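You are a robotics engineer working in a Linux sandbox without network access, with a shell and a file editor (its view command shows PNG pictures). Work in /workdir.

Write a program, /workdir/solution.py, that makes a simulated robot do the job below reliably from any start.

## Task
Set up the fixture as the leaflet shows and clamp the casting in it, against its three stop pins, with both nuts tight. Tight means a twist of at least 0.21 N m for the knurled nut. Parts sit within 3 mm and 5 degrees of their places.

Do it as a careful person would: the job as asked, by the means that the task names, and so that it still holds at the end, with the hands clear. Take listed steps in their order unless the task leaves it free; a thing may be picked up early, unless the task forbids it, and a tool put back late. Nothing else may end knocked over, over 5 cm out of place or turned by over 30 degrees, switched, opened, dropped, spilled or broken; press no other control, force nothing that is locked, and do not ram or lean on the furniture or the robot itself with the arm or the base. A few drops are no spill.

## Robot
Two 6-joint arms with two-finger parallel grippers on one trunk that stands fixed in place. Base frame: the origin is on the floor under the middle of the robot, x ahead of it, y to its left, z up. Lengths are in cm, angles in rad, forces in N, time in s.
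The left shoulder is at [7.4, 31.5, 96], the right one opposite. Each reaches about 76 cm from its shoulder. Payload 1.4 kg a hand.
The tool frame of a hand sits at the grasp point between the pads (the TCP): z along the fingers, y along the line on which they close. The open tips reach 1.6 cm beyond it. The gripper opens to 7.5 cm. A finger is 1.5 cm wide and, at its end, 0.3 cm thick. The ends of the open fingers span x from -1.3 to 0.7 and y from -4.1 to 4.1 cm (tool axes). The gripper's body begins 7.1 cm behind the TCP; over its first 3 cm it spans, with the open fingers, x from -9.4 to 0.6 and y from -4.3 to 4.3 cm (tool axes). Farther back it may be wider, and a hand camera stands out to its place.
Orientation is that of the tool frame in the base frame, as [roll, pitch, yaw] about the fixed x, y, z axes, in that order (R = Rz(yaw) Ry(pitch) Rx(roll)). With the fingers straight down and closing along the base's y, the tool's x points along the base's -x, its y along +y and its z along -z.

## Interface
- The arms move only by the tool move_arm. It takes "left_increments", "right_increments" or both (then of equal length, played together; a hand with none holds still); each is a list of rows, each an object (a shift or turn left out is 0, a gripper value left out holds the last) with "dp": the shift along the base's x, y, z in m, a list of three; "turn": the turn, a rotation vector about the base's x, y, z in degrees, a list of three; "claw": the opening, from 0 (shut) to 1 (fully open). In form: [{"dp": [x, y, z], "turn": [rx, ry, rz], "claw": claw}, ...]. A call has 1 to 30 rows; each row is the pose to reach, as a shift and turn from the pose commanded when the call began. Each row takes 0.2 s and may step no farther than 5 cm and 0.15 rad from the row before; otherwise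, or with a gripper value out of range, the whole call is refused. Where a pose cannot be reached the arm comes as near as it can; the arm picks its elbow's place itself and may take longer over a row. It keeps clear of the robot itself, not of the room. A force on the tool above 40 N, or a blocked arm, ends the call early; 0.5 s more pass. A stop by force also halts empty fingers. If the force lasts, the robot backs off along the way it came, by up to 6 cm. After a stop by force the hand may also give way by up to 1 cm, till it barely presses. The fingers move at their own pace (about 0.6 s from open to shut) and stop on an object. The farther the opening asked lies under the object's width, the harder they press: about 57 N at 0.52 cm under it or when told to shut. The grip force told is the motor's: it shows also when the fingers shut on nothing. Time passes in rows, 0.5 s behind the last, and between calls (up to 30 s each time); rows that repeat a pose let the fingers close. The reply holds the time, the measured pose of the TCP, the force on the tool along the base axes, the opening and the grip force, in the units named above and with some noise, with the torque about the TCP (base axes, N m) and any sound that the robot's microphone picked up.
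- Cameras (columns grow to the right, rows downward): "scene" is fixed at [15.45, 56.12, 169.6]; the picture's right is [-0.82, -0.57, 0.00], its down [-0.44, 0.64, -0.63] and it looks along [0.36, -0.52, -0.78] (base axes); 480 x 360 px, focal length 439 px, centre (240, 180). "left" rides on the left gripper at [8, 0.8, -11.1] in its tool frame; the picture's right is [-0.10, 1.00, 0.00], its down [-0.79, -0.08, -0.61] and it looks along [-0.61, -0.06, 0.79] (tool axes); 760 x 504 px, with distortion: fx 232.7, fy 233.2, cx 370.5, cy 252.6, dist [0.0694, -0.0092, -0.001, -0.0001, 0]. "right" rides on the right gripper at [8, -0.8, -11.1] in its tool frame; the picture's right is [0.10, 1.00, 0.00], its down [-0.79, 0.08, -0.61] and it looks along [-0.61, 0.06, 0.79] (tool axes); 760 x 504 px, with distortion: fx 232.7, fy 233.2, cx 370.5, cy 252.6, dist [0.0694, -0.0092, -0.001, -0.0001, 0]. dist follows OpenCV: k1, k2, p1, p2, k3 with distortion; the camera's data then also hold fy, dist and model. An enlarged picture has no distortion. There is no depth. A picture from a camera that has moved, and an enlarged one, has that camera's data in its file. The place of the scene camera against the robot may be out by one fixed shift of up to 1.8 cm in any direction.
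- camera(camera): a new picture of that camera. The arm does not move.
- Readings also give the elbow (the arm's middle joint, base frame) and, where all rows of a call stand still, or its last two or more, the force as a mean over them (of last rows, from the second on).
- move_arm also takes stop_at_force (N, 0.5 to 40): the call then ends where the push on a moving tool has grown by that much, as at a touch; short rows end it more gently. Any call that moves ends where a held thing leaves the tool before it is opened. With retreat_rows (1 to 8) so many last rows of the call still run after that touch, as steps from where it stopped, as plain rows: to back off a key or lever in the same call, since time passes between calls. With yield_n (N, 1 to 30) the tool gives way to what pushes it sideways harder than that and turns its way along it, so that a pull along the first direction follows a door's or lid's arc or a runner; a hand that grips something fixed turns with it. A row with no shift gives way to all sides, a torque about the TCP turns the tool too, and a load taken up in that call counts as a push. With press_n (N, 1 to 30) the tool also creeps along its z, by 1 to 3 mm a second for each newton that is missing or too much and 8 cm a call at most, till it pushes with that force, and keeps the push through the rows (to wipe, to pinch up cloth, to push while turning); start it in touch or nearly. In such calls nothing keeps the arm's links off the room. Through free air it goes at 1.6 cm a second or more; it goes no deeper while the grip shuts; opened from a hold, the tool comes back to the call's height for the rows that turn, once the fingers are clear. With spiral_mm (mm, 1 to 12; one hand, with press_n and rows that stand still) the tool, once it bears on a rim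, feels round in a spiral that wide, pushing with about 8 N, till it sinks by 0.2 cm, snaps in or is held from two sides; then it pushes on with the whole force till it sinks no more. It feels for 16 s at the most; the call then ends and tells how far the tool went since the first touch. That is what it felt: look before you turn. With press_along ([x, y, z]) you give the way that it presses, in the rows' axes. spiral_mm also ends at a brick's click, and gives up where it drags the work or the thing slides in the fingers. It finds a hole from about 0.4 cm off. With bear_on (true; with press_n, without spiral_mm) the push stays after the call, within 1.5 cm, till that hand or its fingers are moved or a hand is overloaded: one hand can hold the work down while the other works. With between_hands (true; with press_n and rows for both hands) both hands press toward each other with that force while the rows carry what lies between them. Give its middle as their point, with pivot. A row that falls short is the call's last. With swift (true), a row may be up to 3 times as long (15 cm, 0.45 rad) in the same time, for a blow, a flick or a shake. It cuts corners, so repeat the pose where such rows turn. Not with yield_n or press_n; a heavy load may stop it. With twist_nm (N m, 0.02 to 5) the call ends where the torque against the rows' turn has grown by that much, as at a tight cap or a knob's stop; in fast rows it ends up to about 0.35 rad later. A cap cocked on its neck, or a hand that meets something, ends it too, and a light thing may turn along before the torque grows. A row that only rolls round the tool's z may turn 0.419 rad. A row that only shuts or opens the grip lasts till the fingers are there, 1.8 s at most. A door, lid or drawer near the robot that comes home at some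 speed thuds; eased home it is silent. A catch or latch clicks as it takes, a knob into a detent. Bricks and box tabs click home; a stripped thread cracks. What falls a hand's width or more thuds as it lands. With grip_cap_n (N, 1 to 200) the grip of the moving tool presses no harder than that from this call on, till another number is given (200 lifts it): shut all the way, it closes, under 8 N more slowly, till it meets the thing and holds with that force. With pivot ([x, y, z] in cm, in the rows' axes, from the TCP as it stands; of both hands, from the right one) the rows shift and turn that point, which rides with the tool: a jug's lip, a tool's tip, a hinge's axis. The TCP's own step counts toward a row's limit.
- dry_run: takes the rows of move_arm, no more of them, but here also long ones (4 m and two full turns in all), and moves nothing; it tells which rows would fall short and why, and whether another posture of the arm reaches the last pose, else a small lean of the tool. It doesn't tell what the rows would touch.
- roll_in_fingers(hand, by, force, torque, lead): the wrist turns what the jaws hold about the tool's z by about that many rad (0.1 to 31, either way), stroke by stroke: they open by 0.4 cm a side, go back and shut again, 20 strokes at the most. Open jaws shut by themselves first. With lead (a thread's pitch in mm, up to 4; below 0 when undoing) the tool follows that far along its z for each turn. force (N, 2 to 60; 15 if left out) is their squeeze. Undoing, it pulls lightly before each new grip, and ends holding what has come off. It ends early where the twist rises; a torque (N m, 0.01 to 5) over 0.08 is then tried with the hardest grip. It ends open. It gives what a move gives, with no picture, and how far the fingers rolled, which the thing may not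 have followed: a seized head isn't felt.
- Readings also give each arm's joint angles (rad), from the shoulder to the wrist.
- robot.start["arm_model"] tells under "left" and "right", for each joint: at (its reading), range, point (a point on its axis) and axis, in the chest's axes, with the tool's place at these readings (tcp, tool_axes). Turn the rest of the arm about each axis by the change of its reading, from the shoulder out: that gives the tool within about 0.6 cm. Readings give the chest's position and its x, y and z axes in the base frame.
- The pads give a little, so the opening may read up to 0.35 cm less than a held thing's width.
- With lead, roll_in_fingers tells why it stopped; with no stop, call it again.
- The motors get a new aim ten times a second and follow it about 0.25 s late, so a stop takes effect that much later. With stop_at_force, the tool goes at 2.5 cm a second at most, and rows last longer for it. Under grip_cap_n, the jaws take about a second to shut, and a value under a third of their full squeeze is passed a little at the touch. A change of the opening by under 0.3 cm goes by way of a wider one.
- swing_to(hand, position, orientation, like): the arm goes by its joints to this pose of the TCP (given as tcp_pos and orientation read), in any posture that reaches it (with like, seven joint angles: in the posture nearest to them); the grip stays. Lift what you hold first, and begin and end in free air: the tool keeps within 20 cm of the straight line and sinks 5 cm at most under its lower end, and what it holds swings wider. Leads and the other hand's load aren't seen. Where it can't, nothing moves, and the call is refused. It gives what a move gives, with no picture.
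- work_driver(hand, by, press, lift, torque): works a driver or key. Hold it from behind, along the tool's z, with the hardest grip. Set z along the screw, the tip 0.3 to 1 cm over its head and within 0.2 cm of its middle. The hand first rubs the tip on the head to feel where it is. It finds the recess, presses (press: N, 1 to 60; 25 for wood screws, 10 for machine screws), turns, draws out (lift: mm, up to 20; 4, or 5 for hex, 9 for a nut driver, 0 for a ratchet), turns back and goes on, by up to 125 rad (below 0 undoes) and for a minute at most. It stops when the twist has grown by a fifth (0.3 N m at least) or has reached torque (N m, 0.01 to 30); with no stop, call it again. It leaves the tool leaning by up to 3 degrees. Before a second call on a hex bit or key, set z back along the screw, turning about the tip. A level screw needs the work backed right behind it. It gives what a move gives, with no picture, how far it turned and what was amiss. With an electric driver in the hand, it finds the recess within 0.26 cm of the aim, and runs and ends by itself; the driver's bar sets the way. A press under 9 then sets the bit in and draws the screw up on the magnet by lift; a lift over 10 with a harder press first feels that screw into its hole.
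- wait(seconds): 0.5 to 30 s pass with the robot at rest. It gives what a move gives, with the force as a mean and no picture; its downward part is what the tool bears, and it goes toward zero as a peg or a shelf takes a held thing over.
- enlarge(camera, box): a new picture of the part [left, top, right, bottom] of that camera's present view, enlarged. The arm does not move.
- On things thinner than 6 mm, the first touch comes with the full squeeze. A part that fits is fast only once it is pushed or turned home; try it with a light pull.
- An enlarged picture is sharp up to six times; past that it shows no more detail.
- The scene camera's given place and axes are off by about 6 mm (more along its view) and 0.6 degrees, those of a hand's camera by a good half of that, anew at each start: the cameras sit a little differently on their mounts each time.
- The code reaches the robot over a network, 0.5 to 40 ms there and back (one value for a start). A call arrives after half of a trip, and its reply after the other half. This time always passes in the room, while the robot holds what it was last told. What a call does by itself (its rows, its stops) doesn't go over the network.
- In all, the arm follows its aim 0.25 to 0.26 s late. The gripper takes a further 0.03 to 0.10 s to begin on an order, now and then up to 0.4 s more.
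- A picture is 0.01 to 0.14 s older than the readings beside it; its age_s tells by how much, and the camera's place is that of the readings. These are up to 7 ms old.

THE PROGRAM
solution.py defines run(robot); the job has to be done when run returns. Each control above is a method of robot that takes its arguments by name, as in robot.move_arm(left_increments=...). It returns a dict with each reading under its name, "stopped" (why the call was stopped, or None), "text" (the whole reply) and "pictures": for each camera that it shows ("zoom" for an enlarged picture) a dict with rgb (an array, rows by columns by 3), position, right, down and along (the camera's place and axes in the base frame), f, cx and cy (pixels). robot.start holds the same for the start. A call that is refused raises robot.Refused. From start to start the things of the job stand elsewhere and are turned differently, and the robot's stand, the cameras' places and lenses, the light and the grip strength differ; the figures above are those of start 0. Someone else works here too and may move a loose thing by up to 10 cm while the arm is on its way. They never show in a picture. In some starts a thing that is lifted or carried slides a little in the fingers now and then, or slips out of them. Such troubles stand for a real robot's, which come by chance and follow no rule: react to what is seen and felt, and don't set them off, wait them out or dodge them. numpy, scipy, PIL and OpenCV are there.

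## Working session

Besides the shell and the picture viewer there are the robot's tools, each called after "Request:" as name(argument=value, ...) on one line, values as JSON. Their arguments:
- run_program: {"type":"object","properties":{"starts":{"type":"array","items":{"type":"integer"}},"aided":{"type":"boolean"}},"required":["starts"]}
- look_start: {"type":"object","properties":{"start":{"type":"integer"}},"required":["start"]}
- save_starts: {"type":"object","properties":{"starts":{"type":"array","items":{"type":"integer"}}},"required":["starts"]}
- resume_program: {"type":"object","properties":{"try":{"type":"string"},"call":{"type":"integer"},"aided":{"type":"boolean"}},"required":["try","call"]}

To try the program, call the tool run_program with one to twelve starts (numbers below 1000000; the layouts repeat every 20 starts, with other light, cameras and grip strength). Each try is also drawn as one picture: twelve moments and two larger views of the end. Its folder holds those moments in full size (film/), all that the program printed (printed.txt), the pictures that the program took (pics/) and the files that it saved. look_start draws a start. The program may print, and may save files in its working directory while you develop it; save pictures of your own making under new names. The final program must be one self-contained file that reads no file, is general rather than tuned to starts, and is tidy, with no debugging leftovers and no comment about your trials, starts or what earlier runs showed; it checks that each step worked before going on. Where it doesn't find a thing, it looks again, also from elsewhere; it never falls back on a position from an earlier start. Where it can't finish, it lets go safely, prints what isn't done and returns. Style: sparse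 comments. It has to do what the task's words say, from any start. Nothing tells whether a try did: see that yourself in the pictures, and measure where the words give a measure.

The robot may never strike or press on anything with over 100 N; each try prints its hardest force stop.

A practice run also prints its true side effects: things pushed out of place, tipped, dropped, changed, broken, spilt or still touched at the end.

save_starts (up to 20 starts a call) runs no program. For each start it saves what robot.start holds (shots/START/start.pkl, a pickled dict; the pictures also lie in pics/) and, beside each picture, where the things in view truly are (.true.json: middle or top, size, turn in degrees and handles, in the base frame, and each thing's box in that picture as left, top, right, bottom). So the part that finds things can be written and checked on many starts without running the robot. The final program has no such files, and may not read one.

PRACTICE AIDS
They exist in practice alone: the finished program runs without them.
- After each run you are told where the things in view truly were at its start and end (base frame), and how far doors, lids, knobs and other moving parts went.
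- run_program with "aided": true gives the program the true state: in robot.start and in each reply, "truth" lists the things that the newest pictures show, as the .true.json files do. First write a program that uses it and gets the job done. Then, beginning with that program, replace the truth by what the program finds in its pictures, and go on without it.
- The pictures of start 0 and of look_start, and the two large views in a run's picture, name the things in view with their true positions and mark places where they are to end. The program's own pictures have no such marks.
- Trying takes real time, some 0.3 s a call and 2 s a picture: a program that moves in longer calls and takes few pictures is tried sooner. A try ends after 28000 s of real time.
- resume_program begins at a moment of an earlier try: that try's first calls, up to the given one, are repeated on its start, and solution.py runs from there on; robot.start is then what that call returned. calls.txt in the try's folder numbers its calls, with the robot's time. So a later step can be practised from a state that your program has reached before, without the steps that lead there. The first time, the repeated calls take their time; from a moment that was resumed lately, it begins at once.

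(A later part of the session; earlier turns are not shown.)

```bash
cd /workdir; cat src/f_sight.py src/g_hands.py
```

```text
# ---------------------------------------------------------------- what is where

WORKPLACE = vec(48, 0, 76)
VIEWPOINTS = [(42, 27, 96), (44, 14, 94), (40, 38, 94), (49, 22, 93), (35, 20, 96)]
LOOKOUT = (28, 27, 100)


def distinct(found, view, least):
    """The best finds that do not overlap."""
    things = []
    for merit, thing in sorted(found, key=lambda entry: -entry[0]):
        if merit > least and not any(thing.overlaps(other, view) for other in things):
            things.append(thing)
    return things


class Cell:
    """The two arms and all that is known about the bench."""

    def __init__(self, robot):
        self.robot = robot
        self.left, self.right = (Arm(robot, side, Pose(-WORKPLACE)) for side in ('left', 'right'))
        self.left.other, self.right.other = self.right, self.left
        self.studs = [Body(STUD, Pose((x, y, 0))) for x, y in STUDS]
        self.bolts = [Body(BOLT, Pose((x, y, 0))) for x, y in BOLTS]
        self.loose, self.placed, self.blocks, self.landmarks = [], [], [PLATE], list(self.studs)
        self.holes = RINGS
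        self.scene, self.scene_pose = Camera(robot, 'scene'), None

    def bodies(self, *but):
        return [body for body in self.studs + self.bolts + self.placed + self.loose if not any(body is b for b in but)]

    def screens(self, arm, *but):
        """All that can hide something from a hand's camera."""
        if arm.held:
            arm.held.pose = arm.pose * arm.in_hand
        hand = arm.hand()
        hand.solids = hand.solids[:6]
        return [hand] + self.bodies(*but) + [held for held in [arm.held] if held and held not in but]

    def calibrate(self, arm, view):
        """Finds from the fingers' outlines how the camera sits on the hand."""
        points, tangents = finger_edges(arm.width)
        shifts = np.mgrid[-1:1:0.06, -1:1:0.06, -1.8:1.81:0.15].reshape(3, -1).T
        scores = agreement(view, edge_field(view.tone, 2.5), points, tangents, -shifts @ arm.mount.R.T, arm.mount)

        def model(values, _):
            return points, tangents, arm.mount * Pose(values[:3], rot(values[3:])), None

        fit = fit_edges(view, model, [0.3, 0.3, 0.6] + [0.004] * 3, reaches(7), np.r_[shifts[scores.argmax()], 0, 0, 0])
        if fit.support > 0.6:
            arm.mount = model(fit.values, None)[2]
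        view.pose = arm.pose * arm.mount
        return fit.support > 0.6

    def sight_plate(self, arm, view, search):
        """Fits the camera's pose to what the view shows of the plate and of what stands on it."""
        camera, screens = arm.pose * arm.mount, self.screens(arm)
        root = np.linalg.cholesky(arm.doubt(camera)[1])
        near = np.clip(view.on_plane(view.size / 2, 0)[0], -12, 12)
        spacing = float(np.clip(6 / view.scale(near), 0.15, 0.4))

        def model(values, frozen):
            pose = camera.moved(*np.split(root @ values, 2))
            if not frozen:
                points, tangents = PLATE.edges(pose.p, spacing, screens, 0.15)
                curves = [(points[points[:, 2] == 0], tangents[points[:, 2] == 0])]
                for body in self.landmarks:
                    points, tangents = body.edges(pose.p, spacing, [s for s in screens if s is not body], 0.1)
                    curves.append((body.pose(points[points[:, 2] > 0.1]), tangents[points[:, 2] > 0.1] @ body.pose.R.T))
                frozen = joined(curves)
            return *frozen, pose, frozen

        start = np.zeros(6)
        blur = norm(np.c_[np.eye(3), np.cross(np.eye(3), near - camera.p).T] @ root)
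        if search or blur > 0.35:
            view.pose = camera
            plate = spot_plate(view, ORIGIN, 6, range(-9, 10, 3))[1] if search else Pose()
            rings, pixels = spot_rings(view, plate)
            if len(rings) > 2:
                start, blur = least_squares(
                    lambda v: np.r_[(view.project(rings, camera.moved(*np.split(root @ v, 2))) - pixels).ravel()
                                    / (0.1 * view.scale(near)), 0.3 * v], start, loss='soft_l1').x, 0.12
        fit = fit_edges(view, model, np.ones(6), reaches((0.15 + 2 * blur) * view.scale(near)), start, painted=True)
        return Fit(root @ fit.values, root @ fit.spread @ root.T, fit.support * (fit.count > 40), fit.count)

    def locate(self, arm, view):
        """Corrects the arm's and the view's pose. More error is allowed for only if that fits clearly better."""
        spread, fits = arm.spread.copy(), []
        for slack, search, margin in ((0, False, -1), (0.6, False, 0.06), (0, True, 0.15),
                                      (1.5, False, 0.15), (0, True, 0.15)):
            arm.unsettle(slack)
            fits.append(self.sight_plate(arm, view, search))
            if fits[-1].support > max(0.53, fits[0].support + margin):
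                arm.correct(arm.pose * arm.mount, fits[-1].values, fits[-1].spread)
                view.pose = arm.pose * arm.mount
                return True
        arm.spread = spread
        return False

    def take_viewpoint(self, arm, place, tilt=15):
        """Takes the open hand to a place, which is given for the left arm in the robot's frame."""
        point = arm.base(vec(1, arm.sign, 1) * place)
        if norm(arm.pose(PINCH) - point) > 2.5:
            arm.travel(pinching(point, arm.facing(point), tilt), min(point[2] - 3, 17), OPENING)

    def park(self, arm):
        self.take_viewpoint(arm, LOOKOUT, 25)

    def locate_from_afar(self, arm):
        return self.locate(arm, arm.look(ORIGIN, 20))

    def locate_from_above(self, arm):
        point = vec(0, 0, 16)
        arm.travel(pinching(point, arm.facing(point) / 2, 25), 15)
        return self.locate(arm, arm.look(vec(-2, 0, 0), 26))

    def find_plate(self, arm):
        calibrated, guess = False, arm.base
        for place in VIEWPOINTS:
            self.take_viewpoint(arm, place)
            calibrated = calibrated or self.calibrate(arm, arm.look(arm.pose(0.5 * Z), 6.5))
            score, plate = spot_plate(arm.look(), ORIGIN, 12, range(-180, 180, 5))
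            arm.base = plate.inverse() * arm.base
            if score > 0.25 and calibrated and self.locate_from_above(arm):
                return
            arm.base = guess
        raise Trouble(f'the {arm.side} hand does not find the plate')

    def find_scene_camera(self):
        """Finds from the plate where the scene camera truly stands."""
        self.scene_pose = self.left.base * self.scene.first_pose
        view = self.scene.view(self.scene_pose, ORIGIN, 24)
        plate = Body(PLATE.solids, Pose(spot_plate(view, ORIGIN, 5, [0])[1].p))
        fit = fit_body(view, plate, plate.pose.p, view.pose.R * vec(0.4, 0.4, 2), 0.012 * np.eye(3), [], 0.6)
        if fit.support > 0.35:
            self.scene_pose = fit.pose.inverse() * self.scene_pose

    @property
    def walls(self):
        """The plate and the tray as far as they can hide something that lies beside them."""
        return [Body(block.solids, block.pose.moved(-0.3 * Z)) for block in self.blocks]

    def fit_thing(self, arm, view, thing, shift, lift, lean, *but):
        """Fits a resting thing. A lying one is also tried to either side, as its gleam can pass for its edge."""
        if thing.pose.lean > 10:
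            lean = max(lean, 0.1)
        screens = self.screens(arm, thing, *but) + (thing.cover or self.walls)

        def fitted(pose, reach):
            turns = pose.R * vec(lean, lean, 1e-4 if thing.kind.round else 0.08)
            return fit_body(view, Body(thing.solids, pose), pose(Z * thing.kind.grip), np.diag([shift, shift, lift]),
                            turns, screens, reach)

        fits = [fitted(thing.pose, 0.25)]
        if thing.pose.lean > 50 and 0.42 < fits[0].support < 0.78:
            side = unit(np.cross(thing.pose.R[:, 2], view.pose.p - thing.middle))
            fits += [fitted(fits[0].pose.moved(offset * side), 0.15) for offset in (-0.3, 0.3)]
        best = max(fits, key=lambda fit: fit.support)
        if best.support < 0.75 and not thing.kind.shows_in(view, best.pose):
            best.support = 0.0
        return best

    def candidates(self, arm, view, kind, poses, half, step, lift, apart=1.0, others=(), known=()):
        """Fits a kind at its likeliest poses in a view, but not on known bodies. Gives merits and things."""
        field, found, tried = edge_field(view.tone, 1.0), [], []
        for pose in likely_poses(view, kind.solids, poses, half, step * max(1, kind.size / 4) ** 0.5, others):
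            thing = Thing(kind, pose)
            middle = thing.middle
            beyond = middle[None] + 3 * unit(middle - view.pose.p)
            if (any(norm(middle - point) < apart and axis @ pose.R[:, 2] > 0.96 for point, axis in tried)
                    or not kind.shows_in(view, pose)
                    or any(body.hides(beyond, view.pose.p, 0.45)[0] for body in known)):
                continue
            tried.append((middle, pose.R[:, 2]))
            fit = self.fit_thing(arm, view, thing, max(lift, 0.3), lift, 0.01 + 0.1 * (lift - 0.1))
            thing.pose = fit.pose
            if fit.support:
                shown = 1 - share_hidden(thing.pose(kind.head), view.pose.p, self.walls)
                slant = np.sin(2 * np.radians(fit.pose.lean)) ** 2
                merit = fit.support * min(1, 0.3 + 1.5 * shown) + likeness(view, field, thing, others)
                found.append((merit - 0.25 * slant, thing))
            if len(tried) > 7:
                break
        return found

    def survey(self, arm):
        """Notes the things on an arm's side of the plate that stand as they are supplied."""
        self.take_viewpoint(arm, VIEWPOINTS[0])
        self.locate_from_afar(arm)
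        middle, found = vec(-2, 30 * arm.sign, 0), []
        view = arm.look(middle - vec(2.5, 0, 1), 22.5)
        step = float(np.clip(2 / view.scale(middle), 0.08, 0.2))
        for kind in SUPPLY[arm.side]:
            for rest in kind.rests:
                poses = [Pose(middle + rest * Z, yawed(turn)) for turn in kind.turns]
                found += self.candidates(arm, view, kind, poses, 17, step, 0.1, others=[box_under(rest - 0.1)])
        things = distinct(found, view, 0.95)
        things = [thing for kind in SUPPLY[arm.side] for thing in [t for t in things if t.kind is kind][:kind.count]]
        self.loose += sorted(things, key=lambda thing: (round(thing.pose.p[0] / 4), abs(thing.pose.p[1])))
        pegs = np.array([thing.pose.p for thing in things if thing.kind.name in HOLES])
        if len(pegs):
            self.holes = np.vstack([RINGS, pegs])
            (x0, y0, _), (x1, y1, _) = pegs.min(0) - TRAY_RIM, pegs.max(0) + TRAY_RIM
            self.blocks.append(Body([Prism(rectangle(x0, x1, y0, y1), BENCH, 0)], Pose()))

    def find_again(self, arm, thing, within):
        """Measures a loose thing from close by. Tells whether it is still there."""
        kind = thing.kind
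        view = arm.look(thing.middle, kind.frame + within + 1.8)
        poses = [thing.pose]
        if within > 0.5:
            poses = likely_poses(view, kind.solids, poses, within, 0.08, thing.cover)[:3]
        fits = [self.fit_thing(arm, view, Thing(kind, pose), 0.5, 0.4, 0.025, thing) for pose in poses]
        best = max(fits, key=lambda fit: fit.support, default=None)
        if best is None or best.support < 0.42:
            return False
        thing.pose = best.pose
        return True

    def fit_held(self, arm, view, search=False):
        """Measures how the held thing sits in the fingers. A search also finds it after a slide."""
        thing, tool = arm.held, arm.pose
        thing.pose = tool * arm.in_hand
        screens, pinch = self.screens(arm, thing), tool(PINCH)
        sag = 0.06 if thing.kind is CASTING else 0.015

        def fitted(pose, loose):
            return fit_body(view, Body(thing.solids, pose), pinch, tool.R * vec(0.1 * loose, 0.07, 0.1 * loose),
                            tool.R * vec(sag, 0.03 * loose, sag), screens, 0.1 + 0.08 * loose)

        ray = unit(pinch - view.pose.p)
        best = max((fitted(thing.pose.moved(depth * ray), 1) for depth in ((0, -0.35, 0.35) if search else (0,))),
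                   key=lambda fit: fit.support)
        if search and best.support < 0.85 or best.support < 0.45:
            field = edge_field(view.tone, max(0.05 * view.scale(pinch), 0.7))
            shifts = np.mgrid[-1.2:1.21:0.08, 0:1, -1.2:1.21:0.08].reshape(3, -1).T @ tool.R.T
            guesses = []
            for turn in np.radians(range(-24, 25, 6)):
                pose = thing.pose.turned_about(pinch, tool.R[:, 1] * turn)
                points, tangents = Body(thing.solids, pose).edges(view.pose.p, thing.kind.size / 25, screens[:1])
                scores = agreement(view, field, pose(points), tangents @ pose.R.T, shifts)
                guesses.append((scores.max(), pose.moved(shifts[scores.argmax()])))
            for _, pose in sorted(guesses, key=lambda guess: -guess[0])[:2]:
                fit = fitted(pose, 3)
                fit.support -= 0.06 + 0.4 * norm(thing.pose.to(fit.pose)[3:])
                best = max(best, fit, key=lambda fit: fit.support)
        if best.support > 0.45:
            thing.pose, arm.in_hand = best.pose, tool.inverse() * best.pose
        return best.support > 0.45

# ---------------------------------------------------------------- picking and placing

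CARRY = 13.0
FINE = np.r_[0.055, 0.055, 0.12, np.radians([1.3, 1.3, 1.3])]
ROUGH = np.r_[0.1, 0.1, 0.07, np.radians([1.2, 1.2, 1.5])]
SEARCH = [(0, 0), (0, 0), (0, 0), (0.17, 0), (-0.17, 0), (0, 0.17), (0, -0.17), (0, 0), (0.3, 0), (-0.3, 0)]


class Stance:
    """How the hand stands at a thing: the fingers' heading and tilt, and how wide they open."""

    def __init__(self, heading, tilt, opening, merit):
        self.heading, self.tilt, self.opening, self.merit = heading, tilt, opening, merit


class Handler(Cell):
    def obstacles(self, point, *but):
        """Points on what stands round a point, and on the rims of the plate and the tray if it lies below them."""
        rims = [trace(block.solids[0].outline, 0, 0.5)[0] for block in self.blocks if point[2] < -0.3]
        wires = [body.wires() for body in self.bodies(*but) if norm(body.pose.p - point) < 24]
        return np.vstack(rims + wires + [point - 50 * Z])

    def stance(self, arm, thing, pose, headings, obstacles, tilt):
        """The stance at a thing's pose that leaves the most reach, room and sight."""
        kind, options = thing.kind, []
        point = pose(Z * kind.grip)
        angles = arm.easy_posture(point)
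        for heading in headings:
            tool = gripping(kind, pose, heading, tilt)
            low, miss = arm.solve(tool, angles)
            if miss < 0.05:
                high, miss = arm.solve(tool.moved(4 * Z), low)
                low[2] = min(low[2], high[2])
            merit = -5 * miss - 0.003 * abs(wrap(heading - arm.facing(point))) - 2 * max(0, 0.85 - low[2])
            if miss > 0.2:
                options.append(Stance(heading, tilt, kind.width + 1.2, merit - 1))
                continue
            eye = (tool.moved(1.5 * Z) * arm.mount).p
            near = pose(np.c_[circle(0, 0, 0.6, 6), np.zeros(6)])
            merit -= 0.5 * max([body.hides(near, eye, 0).mean() for body in self.bodies(thing)
                                if body.distance(pose.p) > 0.6], default=0)
            room = {spare: min(arm.hand(tool, min(kind.width + spare, OPENING)).distance(obstacles).min(), 0.8)
                    for spare in (0, 1.2, 2.0)}
            spare = 2.0 if room[2.0] > 0.6 else 1.2
            options.append(Stance(heading, tilt, min(kind.width + spare, OPENING), merit + min(room[0], room[spare])))
        return max(options, key=lambda stance: stance.merit)

    def plan(self, arm, thing, seat, flip=0):
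        """The stances at a thing and at its seat. They share their tilt."""
        ends, plans = [], []
        for pose in (thing.pose, seat):
            headings = arm.facing(pose.p) + np.arange(-45, 46, 15) if thing.kind.round else [wrap(pose.yaw + flip)]
            ends.append((pose, headings, self.obstacles(pose.p, thing)))
        for tilt in range(8, 45, 3):
            plans.append([self.stance(arm, thing, *end, tilt) for end in ends])
            if min(stance.merit for stance in plans[-1]) > 0.68:
                break
        return max(plans, key=lambda plan: min(stance.merit for stance in plan) - 0.003 * plan[0].tilt)

    def hidden(self, arm, thing, tool):
        """How much of a thing would be screened from the camera, with the tool at a pose."""
        return share_hidden(thing.pose(thing.kind.head), (tool * arm.mount).p, self.bodies(thing) + self.walls)

    def take(self, arm, thing, tool, opening, hold, up=Z, press=0.0):
        """Takes up a loose thing with the tool at a pose, which follows the thing as it is seen better."""
        kind, first = thing.kind, thing.pose
        top = ((first(kind.skin) - tool(PINCH)) @ up).max()

        def grasp(lift):
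            turned = tool.turned_about(first(hold.point), Z * first.to(thing.pose)[5])
            return turned.moved(thing.pose(hold.point) - first(hold.point) + lift * up)

        self.park(arm.other)
        lifts = [top + lift for lift, most in ((2.5, 0.4), (5, 0.4), (7.5, 0.4), (10, 0.6))
                 if self.hidden(arm, thing, grasp(top + lift)) < most]
        arm.travel(grasp(min(lifts, default=top + 2.5)), CARRY, opening)
        if not lifts:
            self.locate_from_afar(arm)
        elif not self.find_again(arm, thing, 1.8):
            return False
        over = grasp(top + 0.7)
        arm.drive(arm.line(over) + arm.line(grasp(0.6), 0.8, arm.solve(over)[0]))
        if self.hidden(arm, thing, arm.pose) < 0.4 and not self.find_again(arm, thing, 0.4):
            return False
        arm.settle(grasp(0), PINCH, ROUGH)
        if press:
            arm.go(grasp(0), push=(PINCH, -press * Z))
        in_hand = arm.pose.inverse() * thing.pose
        if abs(arm.grip(0) - hold.width + 0.15) > 0.5:
            arm.grip(opening)
            return False
        in_hand = in_hand.turned_about(in_hand(hold.point), kind.straightening(in_hand.R, hold.lengthwise))
        in_hand = in_hand.moved(-Y * in_hand(hold.point)[1])
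        self.loose.remove(thing)
        arm.held, arm.in_hand, arm.clasp, arm.load = thing, in_hand, arm.width, kind.weight
        arm.go(arm.pose.moved(2.5 * Z), 0.7, touching=True)
        return True

    def pick(self, arm, thing, stance):
        tool = gripping(thing.kind, thing.pose, stance.heading, stance.tilt)
        return self.take(arm, thing, tool, stance.opening, thing.kind.holds[0], upward(thing.pose))

    def carrying(self, arm, seat, stance):
        """The tool's pose that has the held thing at a seat."""
        if not arm.held.kind.round:
            return seat * arm.in_hand.inverse()
        axes = attitude(stance.heading, stance.tilt)
        axes = rot(turn_onto(axes @ arm.in_hand.R[:, 2], Z)) @ axes
        return Pose(seat.p - axes @ arm.in_hand.p, axes)

    def watch(self, arm, margin=3.5, search=False):
        """Measures the plate and the held thing in one picture."""
        thing = arm.held
        thing.pose = arm.pose * arm.in_hand
        view = arm.look(thing.middle - 0.5 * Z, thing.kind.frame + margin)
        seen = self.locate(arm, view)
        return self.fit_held(arm, view, search) and seen

    def bring(self, arm, seat, stance, lift):
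        """Carries the held thing to a height over a seat, and checks how it sits in the fingers."""
        for higher in (0, 2, 4):
            arm.travel(self.carrying(arm, seat.moved((lift + higher) * Z), stance), CARRY)
            if self.watch(arm, 9, search=True):
                return
        raise Trouble(f'the {arm.held.kind.name} is not seen in the fingers')

    def line_up(self, arm, pose, stance):
        """Brings the held thing to a pose, by eye."""
        for _ in range(4):
            seen = self.watch(arm)
            goal, tip = self.carrying(arm, pose, stance), arm.in_hand(Z * arm.held.kind.low)
            near = norm(arm.miss(goal, tip)[:3]) < 0.3
            arm.settle(goal, tip, FINE)
            if seen and near:
                return

    def lift_of(self, arm, seat):
        return (arm.pose * arm.in_hand).p[2] - seat.p[2]

    def sink(self, arm, seat, stance, entry):
        """Presses the held thing toward its seat for as long as it goes. Gives the height that is left."""
        lift = self.lift_of(arm, seat)
        for _ in range(4):
            if lift < 0.2:
                break
            push = arm.in_hand(Z * arm.held.kind.low), -(1.5 + arm.load) * Z
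            goal = seat.moved((0.1 if lift < entry - 0.5 else lift - 0.15) * Z)
            arm.go(self.carrying(arm, goal, stance), 0.6, push=push)
            if self.lift_of(arm, seat) > max(lift - 0.4, 0.2):
                arm.wiggle(push, 0.7)
            before, lift = lift, self.lift_of(arm, seat)
            if lift > before - 0.15:
                break
        return lift

    def enter(self, arm, seat, stance, entry):
        """Gets the held thing into its hole or onto its stud, which it meets at the entry's height over the seat."""
        self.bring(arm, seat, stance, entry + 2.2)
        bias = np.zeros(3)
        for offset in SEARCH:
            aim = seat.moved(bias + yawed(stance.heading) @ vec(*offset, 0))
            arm.go(self.carrying(arm, aim.moved((entry + 0.45) * Z), stance), 0.6, touching=True)
            self.line_up(arm, aim.moved((entry + 0.3) * Z), stance)
            arm.go(self.carrying(arm, aim.moved((entry - 0.2) * Z), stance), 0.3, touching=True)
            self.sink(arm, aim, stance, entry)
            arm.relax()
            seen, lift = self.watch(arm), self.lift_of(arm, seat)
            if lift < min(entry - 0.45, 0.8):
                return
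            if seen and lift > entry - 0.45:
                # It stands on the rim, so its height is known, and with that its distance from the camera.
                ray = unit((arm.pose * arm.in_hand)(Z * arm.held.kind.low) - (arm.pose * arm.mount).p)
                bias = ray / min(ray[2], -0.5) * np.clip(lift - entry + 0.05, -0.15, 0.15)
        raise Trouble(f'the {arm.held.kind.name} does not go into its place')

    def let_go(self, arm, opening):
        thing, arm.load = arm.held, 0.0
        arm.relax()
        thing.pose, arm.held = arm.pose * arm.in_hand, None
        arm.grip(opening)
        arm.go(arm.pose.moved(max(thing.heights.max() - arm.pose(PINCH)[2] + 1, 2.5) * Z), 0.8)
        return thing

    def inspect(self, arm, thing, lifts):
        """Measures a placed thing, which may stand higher than thought. Gives its pose if it is seen."""
        seat = thing.pose
        view = arm.look(thing.middle, thing.kind.frame + 5)
        self.locate(arm, view)
        fits = [self.fit_thing(arm, view, Thing(thing.kind, seat.moved(lift * Z)), 0.1, 0.25, 0.02, thing)
                for lift in lifts]
        best = max(fits, key=lambda fit: fit.support - 0.1 * abs(fit.pose.p[2] - seat.p[2]))
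        return best.pose if best.support > 0.5 else None

    def release(self, arm, seat, stance, tolerance):
        """Lets go of the held thing and makes sure, from other sides if need be, that it is in its seat."""
        thing, seen = self.let_go(arm, stance.opening), None
        thing.pose = seat
        self.placed.append(thing)
        for turn in (0, -20, 20):
            if turn:
                point = vec(*seat.p[:2], 9)
                arm.travel(pinching(point, arm.facing(point) + turn, stance.tilt), 9)
            seen = self.inspect(arm, thing, (0, 0.5, 1.0)) or seen
            if seen and (np.abs(seat.to(seen)) < tolerance).all():
                if thing.kind is CASTING:
                    thing.pose = Pose((*seen.p[:2], seat.p[2]), yawed(seen.yaw))
                if thing.kind in (PIN, POST, CASTING):
                    self.landmarks.append(thing)
                return
        self.placed.remove(thing)
        if seen:
            self.loose.insert(0, Thing(thing.kind, seen))
        raise Trouble(f'the {thing.kind.name} does not sit in its place')
```

```bash
cd /workdir; cat src/h_strays.py
```

```text
# ---------------------------------------------------------------- parts that have gone astray

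AREAS = [(-6, 26), (12, 26), (-3, 0), (2, 45)]
STAGE = vec(-9.0, -6.0, 0)  # a free spot of the plate that both hands reach
SHELVES = [(-8, 26, BENCH), (-8, 22, BENCH), (-8, 30, BENCH), (-8, 34, BENCH), (-8, 18, BENCH), (-8, 38, BENCH),
           (-10.5, 24, BENCH), (-10.5, 36, BENCH), (-7, 8.5, 0)]
TILTS = range(55, -36, -15)
ELBOW_ROOM = 54.0


class Grasp:
    """A way to take a thing: the tool's pose and opening, the hold, and how the thing will sit in the hand."""

    def __init__(self, merit, room, tool, opening, hold, in_hand):
        self.merit, self.room = merit, room
        self.tool, self.opening, self.hold, self.in_hand = tool, opening, hold, in_hand


class Finder(Handler):
    """Finds parts that were dropped or moved."""

    def __init__(self, robot):
        super().__init__(robot)
        self.misses, self.memory = [], None

    def missed(self, point, axes=None):
        """How often taking something near a point has failed, with about these axes of the tool if they are given."""
        return sum(norm(spot - point) < 2.5 and (axes is None or norm(rotvec(tried @ axes.T)) < 0.4)
                   for spot, tried in self.misses)

    def ground(self, points, kind):
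        """The height at which a part of a kind comes to lie at points."""
        heights = np.full(points.shape[:-1], BENCH)
        for body in self.blocks + self.bodies():
            slab, (x, y, _) = body.solids[0], np.moveaxis(body.pose.inverse()(points), -1, 0)
            if isinstance(slab, Prism) and body.pose.lean < 10:
                over = slab.region.distance(x, y) < 0
                heights[over] = np.maximum(heights[over], body.pose.p[2] + slab.high)
            elif body in self.studs and kind is NUT:
                heights[np.hypot(x, y) < 1.2] = THREAD_START
        return heights

    def floors(self, kind, spot, half):
        """A spot at each height at which a part may lie round it."""
        heights = self.ground(spot + grid(*[np.arange(-half, half, 0.5)] * 2), kind)
        return [vec(*spot[:2], height) for height in np.unique(heights.round(1))]

    def strain(self, thing):
        """How unlikely a pose is, for sinking into what lies under it or floating above it."""
        if thing.kind.name in HOLES and thing.pose.lean < 10 and abs(thing.pose.p[2]) < 0.5:
            return 0.0 if np.linalg.norm(self.holes - thing.pose.p, axis=1).min() < 0.8 else 0.25
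        skin = thing.pose(thing.kind.skin)
        gap = min(body.distance(skin).min() for body in self.blocks + self.placed + self.studs + [BENCH_TOP])
        return max(0.6 * (-gap - 0.35), 0.12 * (gap - 0.4), 0)

    def weighed(self, found):
        return [(merit - self.strain(thing) - 0.05 * self.missed(thing.middle), thing) for merit, thing in found]

    def sightings(self, arm, view, kind, spot, half, step, tips, apart):
        """What looks like a part of a kind round a spot, on any of the faces that it may lie on."""
        known = [thing for thing in self.loose + self.placed if thing.kind is kind or thing.kind.round] + self.bolts
        found = []
        for floor in self.floors(kind, spot, half):
            poses = kind.ways_to_lie(floor, tips)
            found += self.candidates(arm, view, kind, poses, half, step, 0.6, apart, known=known)
        return self.weighed(found)

    def propped(self, arm, view, kind, spot, half):
        """What looks like a long part that has come to rest on other things round a spot."""
        field, found, size = edge_field(view.tone, 1.0), [], kind.size
        for floor in self.floors(kind, spot, half) if kind.slants else ():
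            poses = [kind.lying(floor, axes) for axes in kind.slants]
            for pose in likely_poses(view, kind.solids, poses, half, size / 42)[:5]:
                thing = Thing(kind, pose)
                thing.pose = fit_body(view, thing, thing.middle, size / 10 * np.eye(3), 0.15 * np.eye(3),
                                      self.screens(arm), size / 19).pose
                fit = self.fit_thing(arm, view, thing, 0.6, 0.6, 0.06)
                thing.pose = fit.pose
                if not any(thing.overlaps(other, view) for other in self.loose + self.placed if other.kind is kind):
                    facing = unit(view.pose.p - thing.middle) @ thing.pose.R[:, 2]
                    found.append(((fit.support + likeness(view, field, thing)) * min(1, 0.5 + 2.5 * facing), thing))
        return self.weighed(found)

    def close_view(self, arm, spot, turn, half_width):
        """A spot from close by, with the hand turned from the way it faces. With no turn, from the scene camera."""
        if turn is None:
            self.park(arm)
            return self.scene.view(self.scene_pose, spot, half_width)
        back = max(half_width - 13, 0) * yawed(arm.facing(spot) + turn) @ vec(-1, 0, 0.4)
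        point = np.clip(spot + 8 * Z + back, (-20, -44, 9), (10, 44, 20))
        tools = [pinching(point, arm.facing(point) + turn, tilt) for tilt in (10, 20, 30, 40)]
        arm.travel(next((tool for tool in tools if arm.solve(tool, arm.easy_posture(point))[1] < 0.1), tools[-1]),
                   CARRY, OPENING)
        self.locate_from_afar(arm)
        return arm.look(spot, half_width)

    def examine(self, home, kind, spot):
        """Looks at a spot from one side after another, and notes the part that lies there if there is one."""
        arm = home if home.sign * spot[1] > -12 else home.other
        self.park(arm.other)
        tips = kind.tumbles + ((72, 108, 130) if kind.name in HOLES else ())
        half, found = max(3.4, 0.55 * kind.size), []
        for turn, enough, hopeless in ((0, 1.3, -1), (None, 1.25, 0.75), (35, 1.15, 0.85), (-35, 1.05, 1.05)):
            if turn is None and kind is CASTING:
                continue
            view = self.close_view(arm, spot, turn, kind.frame + half + 2.6)
            found += self.sightings(arm, view, kind, spot, half, 0.14, tips, 0.3)
            if turn is not None:
                found += self.propped(arm, view, kind, spot, half)
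            merit, thing = max(found, key=lambda entry: entry[0], default=(0, None))
            if merit > enough:
                self.loose.insert(0, thing)
            if not hopeless < merit <= enough:
                return merit > enough

    def overview(self):
        """Views of the whole bench by all three cameras, with the arms drawn back."""
        for arm in (self.left, self.right):
            self.park(arm)
        return [self.scene.view(self.scene_pose, vec(2, 0, BENCH), 60),
                *(arm.look(vec(-3, 20 * arm.sign, BENCH), 40) for arm in (self.left, self.right))]

    def memorise(self):
        self.memory = self.overview(), {thing: thing.pose for thing in self.loose}

    def novelties(self, kind):
        """The spots where the bench has changed since it was memorised, the clearest first."""
        for arm in (self.left, self.right):
            self.park(arm)
            self.locate_from_afar(arm)
        views, poses = self.memory
        gone = [Thing(thing.kind, pose) for thing, pose in poses.items() if thing not in self.loose]
        points = grid(np.arange(-18, 22, 0.25), np.arange(-56, 56, 0.25))
        points[..., 2] = self.ground(points, kind) + 0.6
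        total = 0
        for before, after, arm in zip(views, self.overview(), (None, self.left, self.right)):
            change, pixels = differences(before, after), after.project(points)
            blanks = [(thing.pose(thing.kind.head), 3) for thing in gone]
            blanks += [(arm.pose(solid.points), 24) for solid in arm.hand().solids[:6]] if arm else []
            for corners, border in blanks:
                outline = cv2.convexHull(np.int32(after.project(corners).round()))
                cv2.polylines(cv2.fillConvexPoly(change, outline, 0), [outline], True, 0, border)
            total += sample(change, pixels) * after.shows(pixels)
        total = cv2.GaussianBlur(total, (0, 0), 3) * np.interp(points[..., 0], (13, 22), (1, 0.5))
        peaks = (total == cv2.dilate(total, np.ones((29, 29)))) & (total > 0.1)
        spots = list(points[peaks][np.argsort(-total[peaks])])
        return spots[:1] + [thing.middle for thing in gone] + spots[1:5]

    def likely_spots(self, home, kind):
        """Where a missing part may lie: first where something has changed, then wherever it seems to show."""
        yield from self.novelties(kind)
        for arm, number in [(home, 0), (home, 1), (home.other, 0), (home, 2), (home, 3), (home.other, 1)]:
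            self.park(arm.other)
            self.take_viewpoint(arm, VIEWPOINTS[number])
            self.locate_from_afar(arm)
            found = []
            for x, y in AREAS:
                spot = vec(x, y * arm.sign, -1)
                view = arm.look(spot, 19)
                found += self.sightings(arm, view, kind, spot, 14, 0.19, kind.tumbles, 1.0)
            yield from (thing.middle for thing in distinct(found, view, 0.9)[:3])

    def hunt(self, home, kind):
        tried = []
        for spot in self.likely_spots(home, kind):
            if all(norm(spot - other) > 2.5 for other in tried):
                tried.append(spot)
                if self.examine(home, kind, spot):
                    return True
        return False


class Retriever(Finder):
    """Takes up parts however they lie, and stands them up within reach."""

    def __init__(self, robot):
        super().__init__(robot)
        self.given_up = set()

    def room(self, arm, tool, openings, obstacles):
        """How far the hand stays from other things at a pose, with any of these openings."""
        room = 0.6
        for hand in (arm.hand(tool, opening) for opening in openings):
            corners = tool(np.vstack([solid.points for solid in hand.solids]))
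            leeway = 0.45 - 0.05 * np.linalg.norm(corners - tool(PINCH), axis=1).clip(None, 12)
            ground = min((block.distance(corners) + leeway).min() for block in self.blocks + [BENCH_TOP])
            room = min(room, hand.distance(obstacles).min(), ground + 0.15, ELBOW_ROOM - np.abs(corners[:, 1]).max())
        return room

    def ease(self, arm, tool, posture, opening, obstacles):
        """How well the hand can take a pose: the room that it has, less what it misses the pose by."""
        miss = arm.solve(tool, posture)[1]
        return (self.room(arm, tool, [opening], obstacles) if miss < 0.3 else 0) - 5 * miss

    def holding(self, thing, hold, heading, tilt):
        """The tool's pose that has the fingertips well down beside a thing."""
        centre = thing.pose(hold.point)
        tool = pinching(centre, heading, tilt)
        lowest = tool([(x, 0, FINGER[0][0]) for x in FINGER[0][1:3]])[:, 2].min()
        return tool.moved((max(thing.heights.min() + 0.2, centre[2] - 0.7) - lowest) * Z)

    def grasp(self, arm, thing, hold, tool, obstacles):
        """Rates taking a thing by a hold with the tool at a pose."""
        kind, in_hand = thing.kind, tool.inverse() * thing.pose
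        skin, turn = in_hand(kind.skin), kind.straightening(in_hand.R, hold.lengthwise)
        in_hand = in_hand.turned_about(in_hand(hold.point), turn)
        options = []
        for spare in (2, 1):
            opening = min(hold.width + spare, OPENING)
            room = min(self.room(arm, tool, (hold.width, opening), obstacles),
                       0.2 + arm.hand(Pose(), opening).distance(skin).min())
            options.append((room + 0.1 * (spare - 2), opening))
        room, opening = max(options)
        lever = max(1, kind.size / 3) if hold.lengthwise else 1
        merit = room - lever * norm(turn) - 0.1 * (hold is not kind.holds[0])
        if hold.width < kind.width and not hold.lengthwise:
            merit -= 0.15 + 2 * (arm.hand(Pose(), hold.width + 0.3).distance(in_hand(kind.head)).min() < 0.15)
        return Grasp(merit, room, tool, opening, hold, in_hand)

    def reaching(self, arm, thing, heading, tilt, posture):
        """The tilt at which the arm reaches a thing, raised by a little if that helps."""
        for tilt in range(tilt, tilt + 15, 4):
            miss = arm.solve(self.holding(thing, thing.kind.holds[0], heading, tilt), posture)[1]
            if not 0.2 < miss < 4 or tilt < 0:
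                break
        return tilt if miss < 0.2 else None

    def grasps(self, arm, thing):
        """The best grasps of a thing as it lies, two for each way that it can sit in the hand."""
        kind, middle, options = thing.kind, thing.middle, []
        posture, obstacles = arm.easy_posture(middle), self.obstacles(vec(*middle[:2], BENCH), thing)
        lie = bearing(thing.pose.R[:, 2 if kind.round else 0])
        for heading, tilt in itertools.product(lie + np.arange(0, 360, 15), TILTS):
            axes = attitude(heading, tilt)
            holds = [hold for hold in kind.holds
                     if norm(kind.straightening(axes.T @ thing.pose.R, hold.lengthwise)) < 0.55]
            if not holds or abs(wrap(heading - arm.facing(middle))) > 135:
                continue
            tilt = self.reaching(arm, thing, heading, tilt, posture)
            if tilt is None:
                continue
            cost = 0.2 * self.hidden(arm, thing, pinching(middle, heading, tilt)) + 0.15 * self.missed(middle, axes)
            # The fingers' broad side still covers a hold when they stand a little off it.
            aside = yawed(heading)[:, 0] * (0.45 if tilt > 20 else -0.45)
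            for shift, hold in itertools.product((0, 1), holds):
                tool = self.holding(thing, hold, heading, tilt).moved(shift * aside)
                grasp = self.grasp(arm, thing, hold, tool, obstacles)
                grasp.merit -= cost + 0.1 * shift
                options.append(grasp)
                if grasp.room > 0.55:
                    break
        groups = {}
        for grasp in sorted(options, key=lambda grasp: -grasp.merit):
            axes = grasp.in_hand.R[:, 2:] if kind.round else grasp.in_hand.R
            groups.setdefault((grasp.hold, *(5 * axes).round().flat), []).append(grasp)
        return [grasp for group in groups.values() for grasp in group[:2] if grasp.merit > -1][:90]

    def beds(self, arm, kind, spot):
        """For each direction in which a part may lie on a spot, how easily it is stood up from there."""
        posture, obstacles, beds = arm.easy_posture(spot), self.obstacles(spot), {}
        for heading in range(0, 360, 15):
            thing = Thing(kind, kind.lying(spot, yawed(heading) @ rot(Y * np.pi / 2)))
            tool = self.holding(thing, kind.holds[0], heading, TILTS[-1])
            beds[heading] = self.ease(arm, tool, posture, kind.width + 2, obstacles)
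        return beds

    def free_spots(self, arm, kind):
        """Where an arm may put a part down, the roomiest spot first."""
        if kind not in SUPPLY[arm.side]:
            return [STAGE]

        def room(spot):
            around = self.bodies() + (self.blocks if spot[2] < 0 else [])
            return min(min(body.distance(spot + 0.5 * Z) for body in around) - kind.size / 2, 4)

        spots = sorted((vec(x, y * arm.sign, z) for x, y, z in SHELVES if z < 0 or kind.round), key=room, reverse=True)
        return spots[:1] + [spot for spot in spots[1:] if room(spot) > 1.0]

    def laying(self, kind, in_hand, spot, axes):
        """The tool's pose that rests a held part on a spot, with about these axes."""
        axis = axes @ in_hand.R[:, 2]
        for goal in (Z, axis * vec(1, 1, 0)):
            if angle_between(axis, goal) < 14:
                axes = rot(turn_onto(axis, goal)) @ axes
        return kind.lying(spot, axes @ in_hand.R) * in_hand.inverse()

    def promise(self, kind, axes, beds):
        """How much is gained when a part is put down with these axes."""
        lean = angle_between(axes[:, 2], Z)
        if lean < kind.steady + 9:
            return 3 - lean / 90 - (0 if kind.round else abs(bearing(axes[:, 0])) / 90)
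        if abs(lean - 90) < 9 and beds:
            nearest = round(bearing(axes[:, 2]) / 15) * 15
            return 1 + np.clip(min(beds[(nearest + side) % 360] for side in (-15, 0, 15)) + beds[nearest % 360], 0, 1.2)
        return 0.0

    def moves(self, arm, kind, grasps, spot):
        """The merits of grasps with the tool's axes for putting a part down on a spot, the best first."""
        beds, moves = self.beds(arm, kind, spot) if kind.round else None, []
        leans = (0, -40, 40) if kind is STRAP else (0,)
        for heading, tilt, lean in itertools.product(range(0, 360, 15), TILTS, leans):
            axes, swing = attitude(heading, tilt) @ rot(X * np.radians(lean)), abs(wrap(heading - arm.facing(spot)))
            cost = (swing + abs(tilt - 25) + abs(lean)) / 600
            for grasp in grasps if swing < 125 else ():
                safety = 2.7 * min(grasp.merit, 0.45) + 0.2 * grasp.merit
                moves.append((self.promise(kind, axes @ grasp.in_hand.R, beds) + safety - cost, grasp, axes))
        return sorted(moves, key=lambda move: -move[0])[:400]

    def best_move(self, arm, thing):
        """The grasp of a thing and the spot and tool's axes for putting it down that gain most."""
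        kind, grasps, best = thing.kind, self.grasps(arm, thing), None
        self.loose.remove(thing)
        for spot in self.free_spots(arm, kind) if grasps else ():
            posture, obstacles = arm.easy_posture(spot), self.obstacles(spot)
            for merit, grasp, axes in self.moves(arm, kind, grasps, spot):
                if best and merit <= best[0]:
                    break
                tool = self.laying(kind, grasp.in_hand, spot, axes)
                if self.ease(arm, tool, posture, grasp.opening, obstacles) > 0.3:
                    best = merit, grasp, spot, axes
        self.loose.insert(0, thing)
        return best and best[1:]

    def put_down(self, arm, spot, axes):
        """Rests the held thing on a spot and lets go of it."""
        kind, opening = arm.held.kind, min(arm.width + 1.6, OPENING)
        arm.travel(self.laying(kind, arm.in_hand, spot + 3 * Z, axes), CARRY)
        self.locate_from_afar(arm)
        self.fit_held(arm, arm.look((arm.pose * arm.in_hand)(kind.holds[0].point), kind.frame + 3.5), search=True)
        arm.go(self.laying(kind, arm.in_hand, spot + 0.6 * Z, axes), 0.6)
        arm.settle(self.laying(kind, arm.in_hand, spot + 0.4 * Z, axes), PINCH, ROUGH * vec(3, 3, 2, 1, 1, 2))
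        arm.go(self.laying(kind, arm.in_hand, spot, axes), 0.3, push=(PINCH, -0.8 * Z))
        return self.let_go(arm, opening)

    def rearrange(self, home, thing):
        """Moves a thing toward standing upright, and within reach of the arm that needs it."""
        for arm in (home, home.other):
            move = self.best_move(arm, thing)
            if move:
                grasp, spot, axes = move
                if self.take(arm, thing, grasp.tool, grasp.opening, grasp.hold, press=1.0):
                    self.examine(home, thing.kind, self.put_down(arm, spot, axes).middle)
                else:
                    self.review(arm, thing)
                return
        self.loose.remove(thing)
        self.misses.append((thing.middle, DOWN))
        raise Trouble(f'the {thing.kind.name} lies where no hand can take it')

    def review(self, arm, thing):
        """Looks afresh at a thing that could not be taken."""
        self.loose.remove(thing)
        self.misses.append((thing.middle, arm.pose.R))
        self.examine(arm, thing.kind, thing.middle)

    def next_of(self, arm, kind):
        """The part of a kind to take next. One that is missing is looked for first, as it may lie in the way."""
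        def spare():
            return next((thing for thing in self.loose if thing.kind is kind), None)

        count = sum(thing.kind is kind for thing in self.loose + self.placed)
        if count < kind.count and not (spare() and (kind, count) in self.given_up) and not self.hunt(arm, kind):
            self.given_up.add((kind, count))
        if not spare():
            raise Trouble(f'no {kind.name} is found')
        return spare()

    def fetch(self, arm, kind, seat):
        """Takes up a part of a kind, from wherever it lies. Gives the stance for its seat."""
        for _ in range(10):
            thing = self.next_of(arm, kind)
            upright = thing.pose.lean < (35 if kind is CASTING else 12) and (kind.round or abs(thing.pose.yaw) < 45)
            handy = upright and self.missed(thing.middle) % 3 < 2
            first, last = self.plan(arm, thing, seat) if handy else (None, None)
            if not handy or first.merit < -0.3:
                self.rearrange(arm, thing)
            elif self.pick(arm, thing, first):
                return last
            else:
                self.review(arm, thing)
        raise Trouble(f'no {kind.name} can be taken')

    def free_hands(self):
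        """Puts down what the fingers still hold, and takes both hands out of the way."""
        for arm in (self.left, self.right):
            if arm.held and arm.width > 0.3:
                spot = self.free_spots(arm, arm.held.kind)[0]
                tilt = np.clip(angle_between(arm.pose.R[:, 2], -Z), 10, 45)
                self.put_down(arm, spot, attitude(arm.facing(spot), tilt))
            arm.held, arm.load = None, 0.0
            if arm.opening == 0:
                arm.grip(min(arm.width + 1.6, OPENING), grip_cap_n=200)
            if arm.pose.p[2] < CARRY:
                arm.go(arm.pose.moved((CARRY - arm.pose.p[2]) * Z), touching=True)
        for arm in (self.left, self.right):
            self.park(arm)
```

```bash
cd /workdir; cat src/i_job.py
```

```text
# ---------------------------------------------------------------- the job

CASTING_SEAT = Pose(BOSS + vec(0.115, -0.125, PAD.high))
STRAP_HEIGHT = 2.97
WASHER_HEIGHT = STRAP_HEIGHT + STRAP.high
NUT_HEIGHT = WASHER_HEIGHT + WASHER.high
NUT_CLEAR = NUT.width + 1.6
PITCH = 0.125
TIGHTENING, PROOF = 0.55, 0.35  # N m
SEATED = np.r_[0.3, 0.3, 0.26, np.radians([3.5, 3.5, 3.5])]
BUTTED = np.r_[0.17, 0.17, 0.26, np.radians([2, 2, 1.5])]


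class Job(Retriever):
    def __init__(self, robot):
        super().__init__(robot)
        self.faults = Trouble, robot.Refused, ValueError, cv2.error

    def prepare(self, arm):
        self.park(arm.other)
        self.find_plate(arm)
        self.survey(arm)
        if arm is self.left:
            self.park(arm)
            self.find_scene_camera()

    def set_part(self, kind, seat, entry):
        stance = self.fetch(self.left, kind, seat)
        self.enter(self.left, seat, stance, entry)
        self.release(self.left, seat, stance, SEATED)

    def set_casting(self):
        """Lowers the casting clear of the pins, then slides it against them."""
        arm, clear = self.right, CASTING_SEAT.moved(vec(-0.65, 0.7, 0))
        stance = self.fetch(arm, CASTING, clear)
        self.bring(arm, clear, stance, 7.0)
        grip = arm.in_hand(Z * CASTING.grip)
        for lift in (3.3, 0.6):
            arm.go(self.carrying(arm, clear.moved(lift * Z), stance), 0.7)
            self.watch(arm, 9, search=True)
            arm.settle(self.carrying(arm, clear.moved(lift * Z), stance), grip, 2 * ROUGH)
        arm.go(self.carrying(arm, clear, stance), 0.4, touching=True)
        arm.load = 0.0
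        for number, push in enumerate((4, 8, 10, 12)):
            force = vec(push, -push, -1, 0, 0, -5 - 2.5 * push)
            arm.go(self.carrying(arm, CASTING_SEAT, stance), 0.3, push=(grip, force))
            self.watch(arm, 9)
            if number and (np.abs(CASTING_SEAT.to(arm.held.pose)) < 0.7 * BUTTED).all():
                break
        self.release(arm, CASTING_SEAT, stance, BUTTED)

    def set_strap(self, x, y):
        """The right hand lays the strap on the plate, where the left one can take it the right way round."""
        flip = 0 if x > 0 else 180
        seat, stage = Pose((x, y, STRAP_HEIGHT), yawed(flip)), Pose(STAGE, yawed(110 if flip else -50))
        for _ in range(5):
            strap = self.next_of(self.right, STRAP)
            first, last = self.plan(self.left, strap, seat, flip)
            if strap.pose.lean > 12 or strap.pose.p[1] < -15 or first.merit < -0.1:
                stance = self.fetch(self.right, STRAP, stage)
                self.loose.insert(0, self.put_down(self.right, STAGE, self.carrying(self.right, stage, stance).R))
            elif self.pick(self.left, strap, first):
                self.enter(self.left, seat, last, STUD_RIM - STRAP_HEIGHT)
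                self.release(self.left, seat, last, SEATED)
                return
            else:
                self.review(self.left, strap)
        raise Trouble('no strap can be handed over')

    def plan_strokes(self, arm, nut, stud):
        """The tilt at which the hand swings widest about a stud, and the headings at the swing's ends."""
        low, high = (stud + Z * (height + NUT.grip) for height in (NUT_HEIGHT, STUD_TOP))
        obstacles, facing, plans = self.obstacles(stud, nut), arm.facing(stud), []
        for tilt in range(11, 45, 3):
            ends = []
            for way in (1, -1):
                angles, end = arm.easy_posture(high), facing
                for heading in facing + way * np.arange(10, 71, 5):
                    angles, miss = arm.solve(pinching(high, heading, tilt), angles)
                    hand = arm.hand(pinching(low, heading, tilt), NUT_CLEAR)
                    if miss > 0.05 or hand.distance(obstacles).min() < 0.5:
                        break
                    end = heading
                ends.append(end)
            plans.append((ends[0] - ends[1] - 0.1 * tilt, tilt, *ends))
        return max(plans)[1:]

    def turn_nut(self, arm, nut, degrees, step, **options):
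        """Turns the hand clockwise about the nut, following the thread. Gives how far it went."""
        start = arm.pose
        arm.follow([start.turned_about(nut.pose.p, -np.radians(angle) * Z).moved(-angle / 360 * PITCH * Z)
                    for angle in np.linspace(0, degrees, 2 + int(degrees / step))[1:]], touching=True, **options)
        turned = np.degrees(arm.pose.to(start)[5])
        nut.pose = nut.pose.moved(-min(turned / 360 * PITCH, nut.pose.p[2] - NUT_HEIGHT) * Z)
        return turned

    def start_nut(self, arm, stud):
        """Stands a nut on the first thread of a stud."""
        seat = Pose(stud + THREAD_START * Z)
        self.enter(arm, seat, self.fetch(arm, NUT, seat), STUD_RIM - THREAD_START)
        nut, arm.held = arm.held, None
        nut.pose = seat
        self.placed.append(nut)
        return nut

    def swing_back(self, arm, nut, heading, tilt):
        """Opens the fingers and swings them round the nut to a heading."""
        now = bearing(-arm.pose.R[:, 0])
        arm.follow([pinching(nut.pose(NUT.grip * Z), angle, tilt)
                    for angle in np.linspace(now, heading, 2 + int(abs(heading - now) / 8))],
                   opening=NUT_CLEAR, grip_cap_n=200)

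    def grip_nut(self, arm, nut, heading, tilt):
        self.swing_back(arm, nut, heading, tilt)
        arm.settle(pinching(nut.pose(NUT.grip * Z), heading, tilt), PINCH, 2 * ROUGH)
        if arm.grip(0) < NUT.width - 0.9:
            self.placed.remove(nut)
            raise Lost('the knurled nut is not on its stud')

    def measure_nut(self, arm, nut, tilt):
        """Finds how high the nut stands over its washer. If it is not seen, it has to be felt."""
        facing = arm.facing(nut.pose.p)
        for turn in (-20, 5, 25):
            self.swing_back(arm, nut, facing + turn, tilt)
            seen = self.inspect(arm, nut, (0, -0.3, 0.3))
            if seen:
                nut.pose = Pose((*nut.pose.p[:2], seen.p[2]))
                break
        else:
            self.grip_nut(arm, nut, facing, tilt)
        return nut.pose.p[2] - NUT_HEIGHT

    def run_down(self, arm, nut, tilt, first, last):
        """Spins the nut down in a light grip, in which it slips once it is home."""
        travel, before, stops = (first - last) / 360 * PITCH, np.inf, 0
        for _ in range(12):
            gap = self.measure_nut(arm, nut, tilt)
            if gap < 0.05 or before - 0.03 < gap < 0.15:
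                return
            before = gap
            for _ in range(min(int(gap / travel) + 1, 5)):
                self.swing_back(arm, nut, first, tilt)
                self.turn_nut(arm, nut, first - last, 8, opening=0, grip_cap_n=14, twist_nm=0.3, push=(PINCH, -Z))
                stops = stops + 1 if arm.reading['stopped'] else 0
                if stops > 1:
                    return
        raise Trouble('the knurled nut does not run down its stud')

    def tighten(self, arm, nut, tilt):
        """Turns the nut in a hard grip till it resists, and then tries whether it holds."""
        heading, twist = arm.facing(nut.pose.p) + 25, TIGHTENING
        for _ in range(16):
            self.grip_nut(arm, nut, heading, tilt)
            turned = self.turn_nut(arm, nut, 45, 1.7, twist_nm=twist)
            if turned < 5 and twist == PROOF:
                return
            twist = PROOF if arm.reading['stopped'] and twist == TIGHTENING else TIGHTENING
        raise Trouble('the knurled nut does not get tight')

    def set_nut(self, x, y):
        arm, stud = self.left, vec(x, y, 0)
        nut = next((thing for thing in self.placed if thing.kind is NUT and thing.pose.p[0] == x), None)
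        if nut:
            arm.travel(pinching(nut.pose(4 * Z), arm.facing(stud), 40), CARRY, NUT_CLEAR)
        else:
            nut = self.start_nut(arm, stud)
        tilt, first, last = self.plan_strokes(arm, nut, stud)
        self.run_down(arm, nut, tilt, first, last)
        self.tighten(arm, nut, tilt)
        if self.measure_nut(arm, nut, tilt) > 0.25:
            raise Trouble('the knurled nut is tight above its washer')
        arm.grip(NUT_CLEAR)
        arm.go(arm.pose.moved(3 * Z), 0.8)

    def steps(self):
        """The leaflet's steps in their order: what each does, and its arguments."""
        steps = [(f'finding the parts on the {arm.side}', self.prepare, arm) for arm in (self.right, self.left)]
        for kind in (PAD, PIN, POST):
            steps += [(f'{kind.name} {number}', self.set_part, kind, Pose((x, y, 0)), SPIGOT)
                      for number, (x, y) in enumerate(HOLES[kind.name], 1)]
        steps.append(('casting', self.set_casting))
        studs = list(zip(('far', 'near'), STUDS))
        steps += [(f'{side} strap', self.set_strap, *stud) for side, stud in studs]
        steps += [(f'{side} washer', self.set_part, WASHER, Pose((*stud, WASHER_HEIGHT)), STUD_RIM - WASHER_HEIGHT)
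                  for side, stud in studs]
        return steps + [(f'{side} knurled nut', self.set_nut, *stud) for side, stud in studs]

    def withdraw(self):
        for _ in range(3):
            try:
                self.free_hands()
                return
            except self.faults as trouble:
                print(f'While freeing the hands: {trouble}.')

    def persist(self, name, step, *arguments):
        """Tries a step till it has worked. A slip counts for less than other trouble."""
        patience, self.memory = 6, None
        while patience > 0:
            try:
                if self.scene_pose and not self.memory:
                    self.memorise()
                step(*arguments)
                return True
            except self.faults as trouble:
                print(f'{name}: {trouble}.')
                patience -= 1 if isinstance(trouble, Lost) else 2
                self.withdraw()
        return False


def run(robot):
    job = Job(robot)
    steps = job.steps()
    while steps and job.persist(*steps[0]):
        steps.pop(0)
    job.withdraw()
    if steps:
        print('Not done: ' + ', '.join(step[0] for step in steps) + '.')
    else:
        print('The casting is clamped against its stop pins, and both nuts are tight.')
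```

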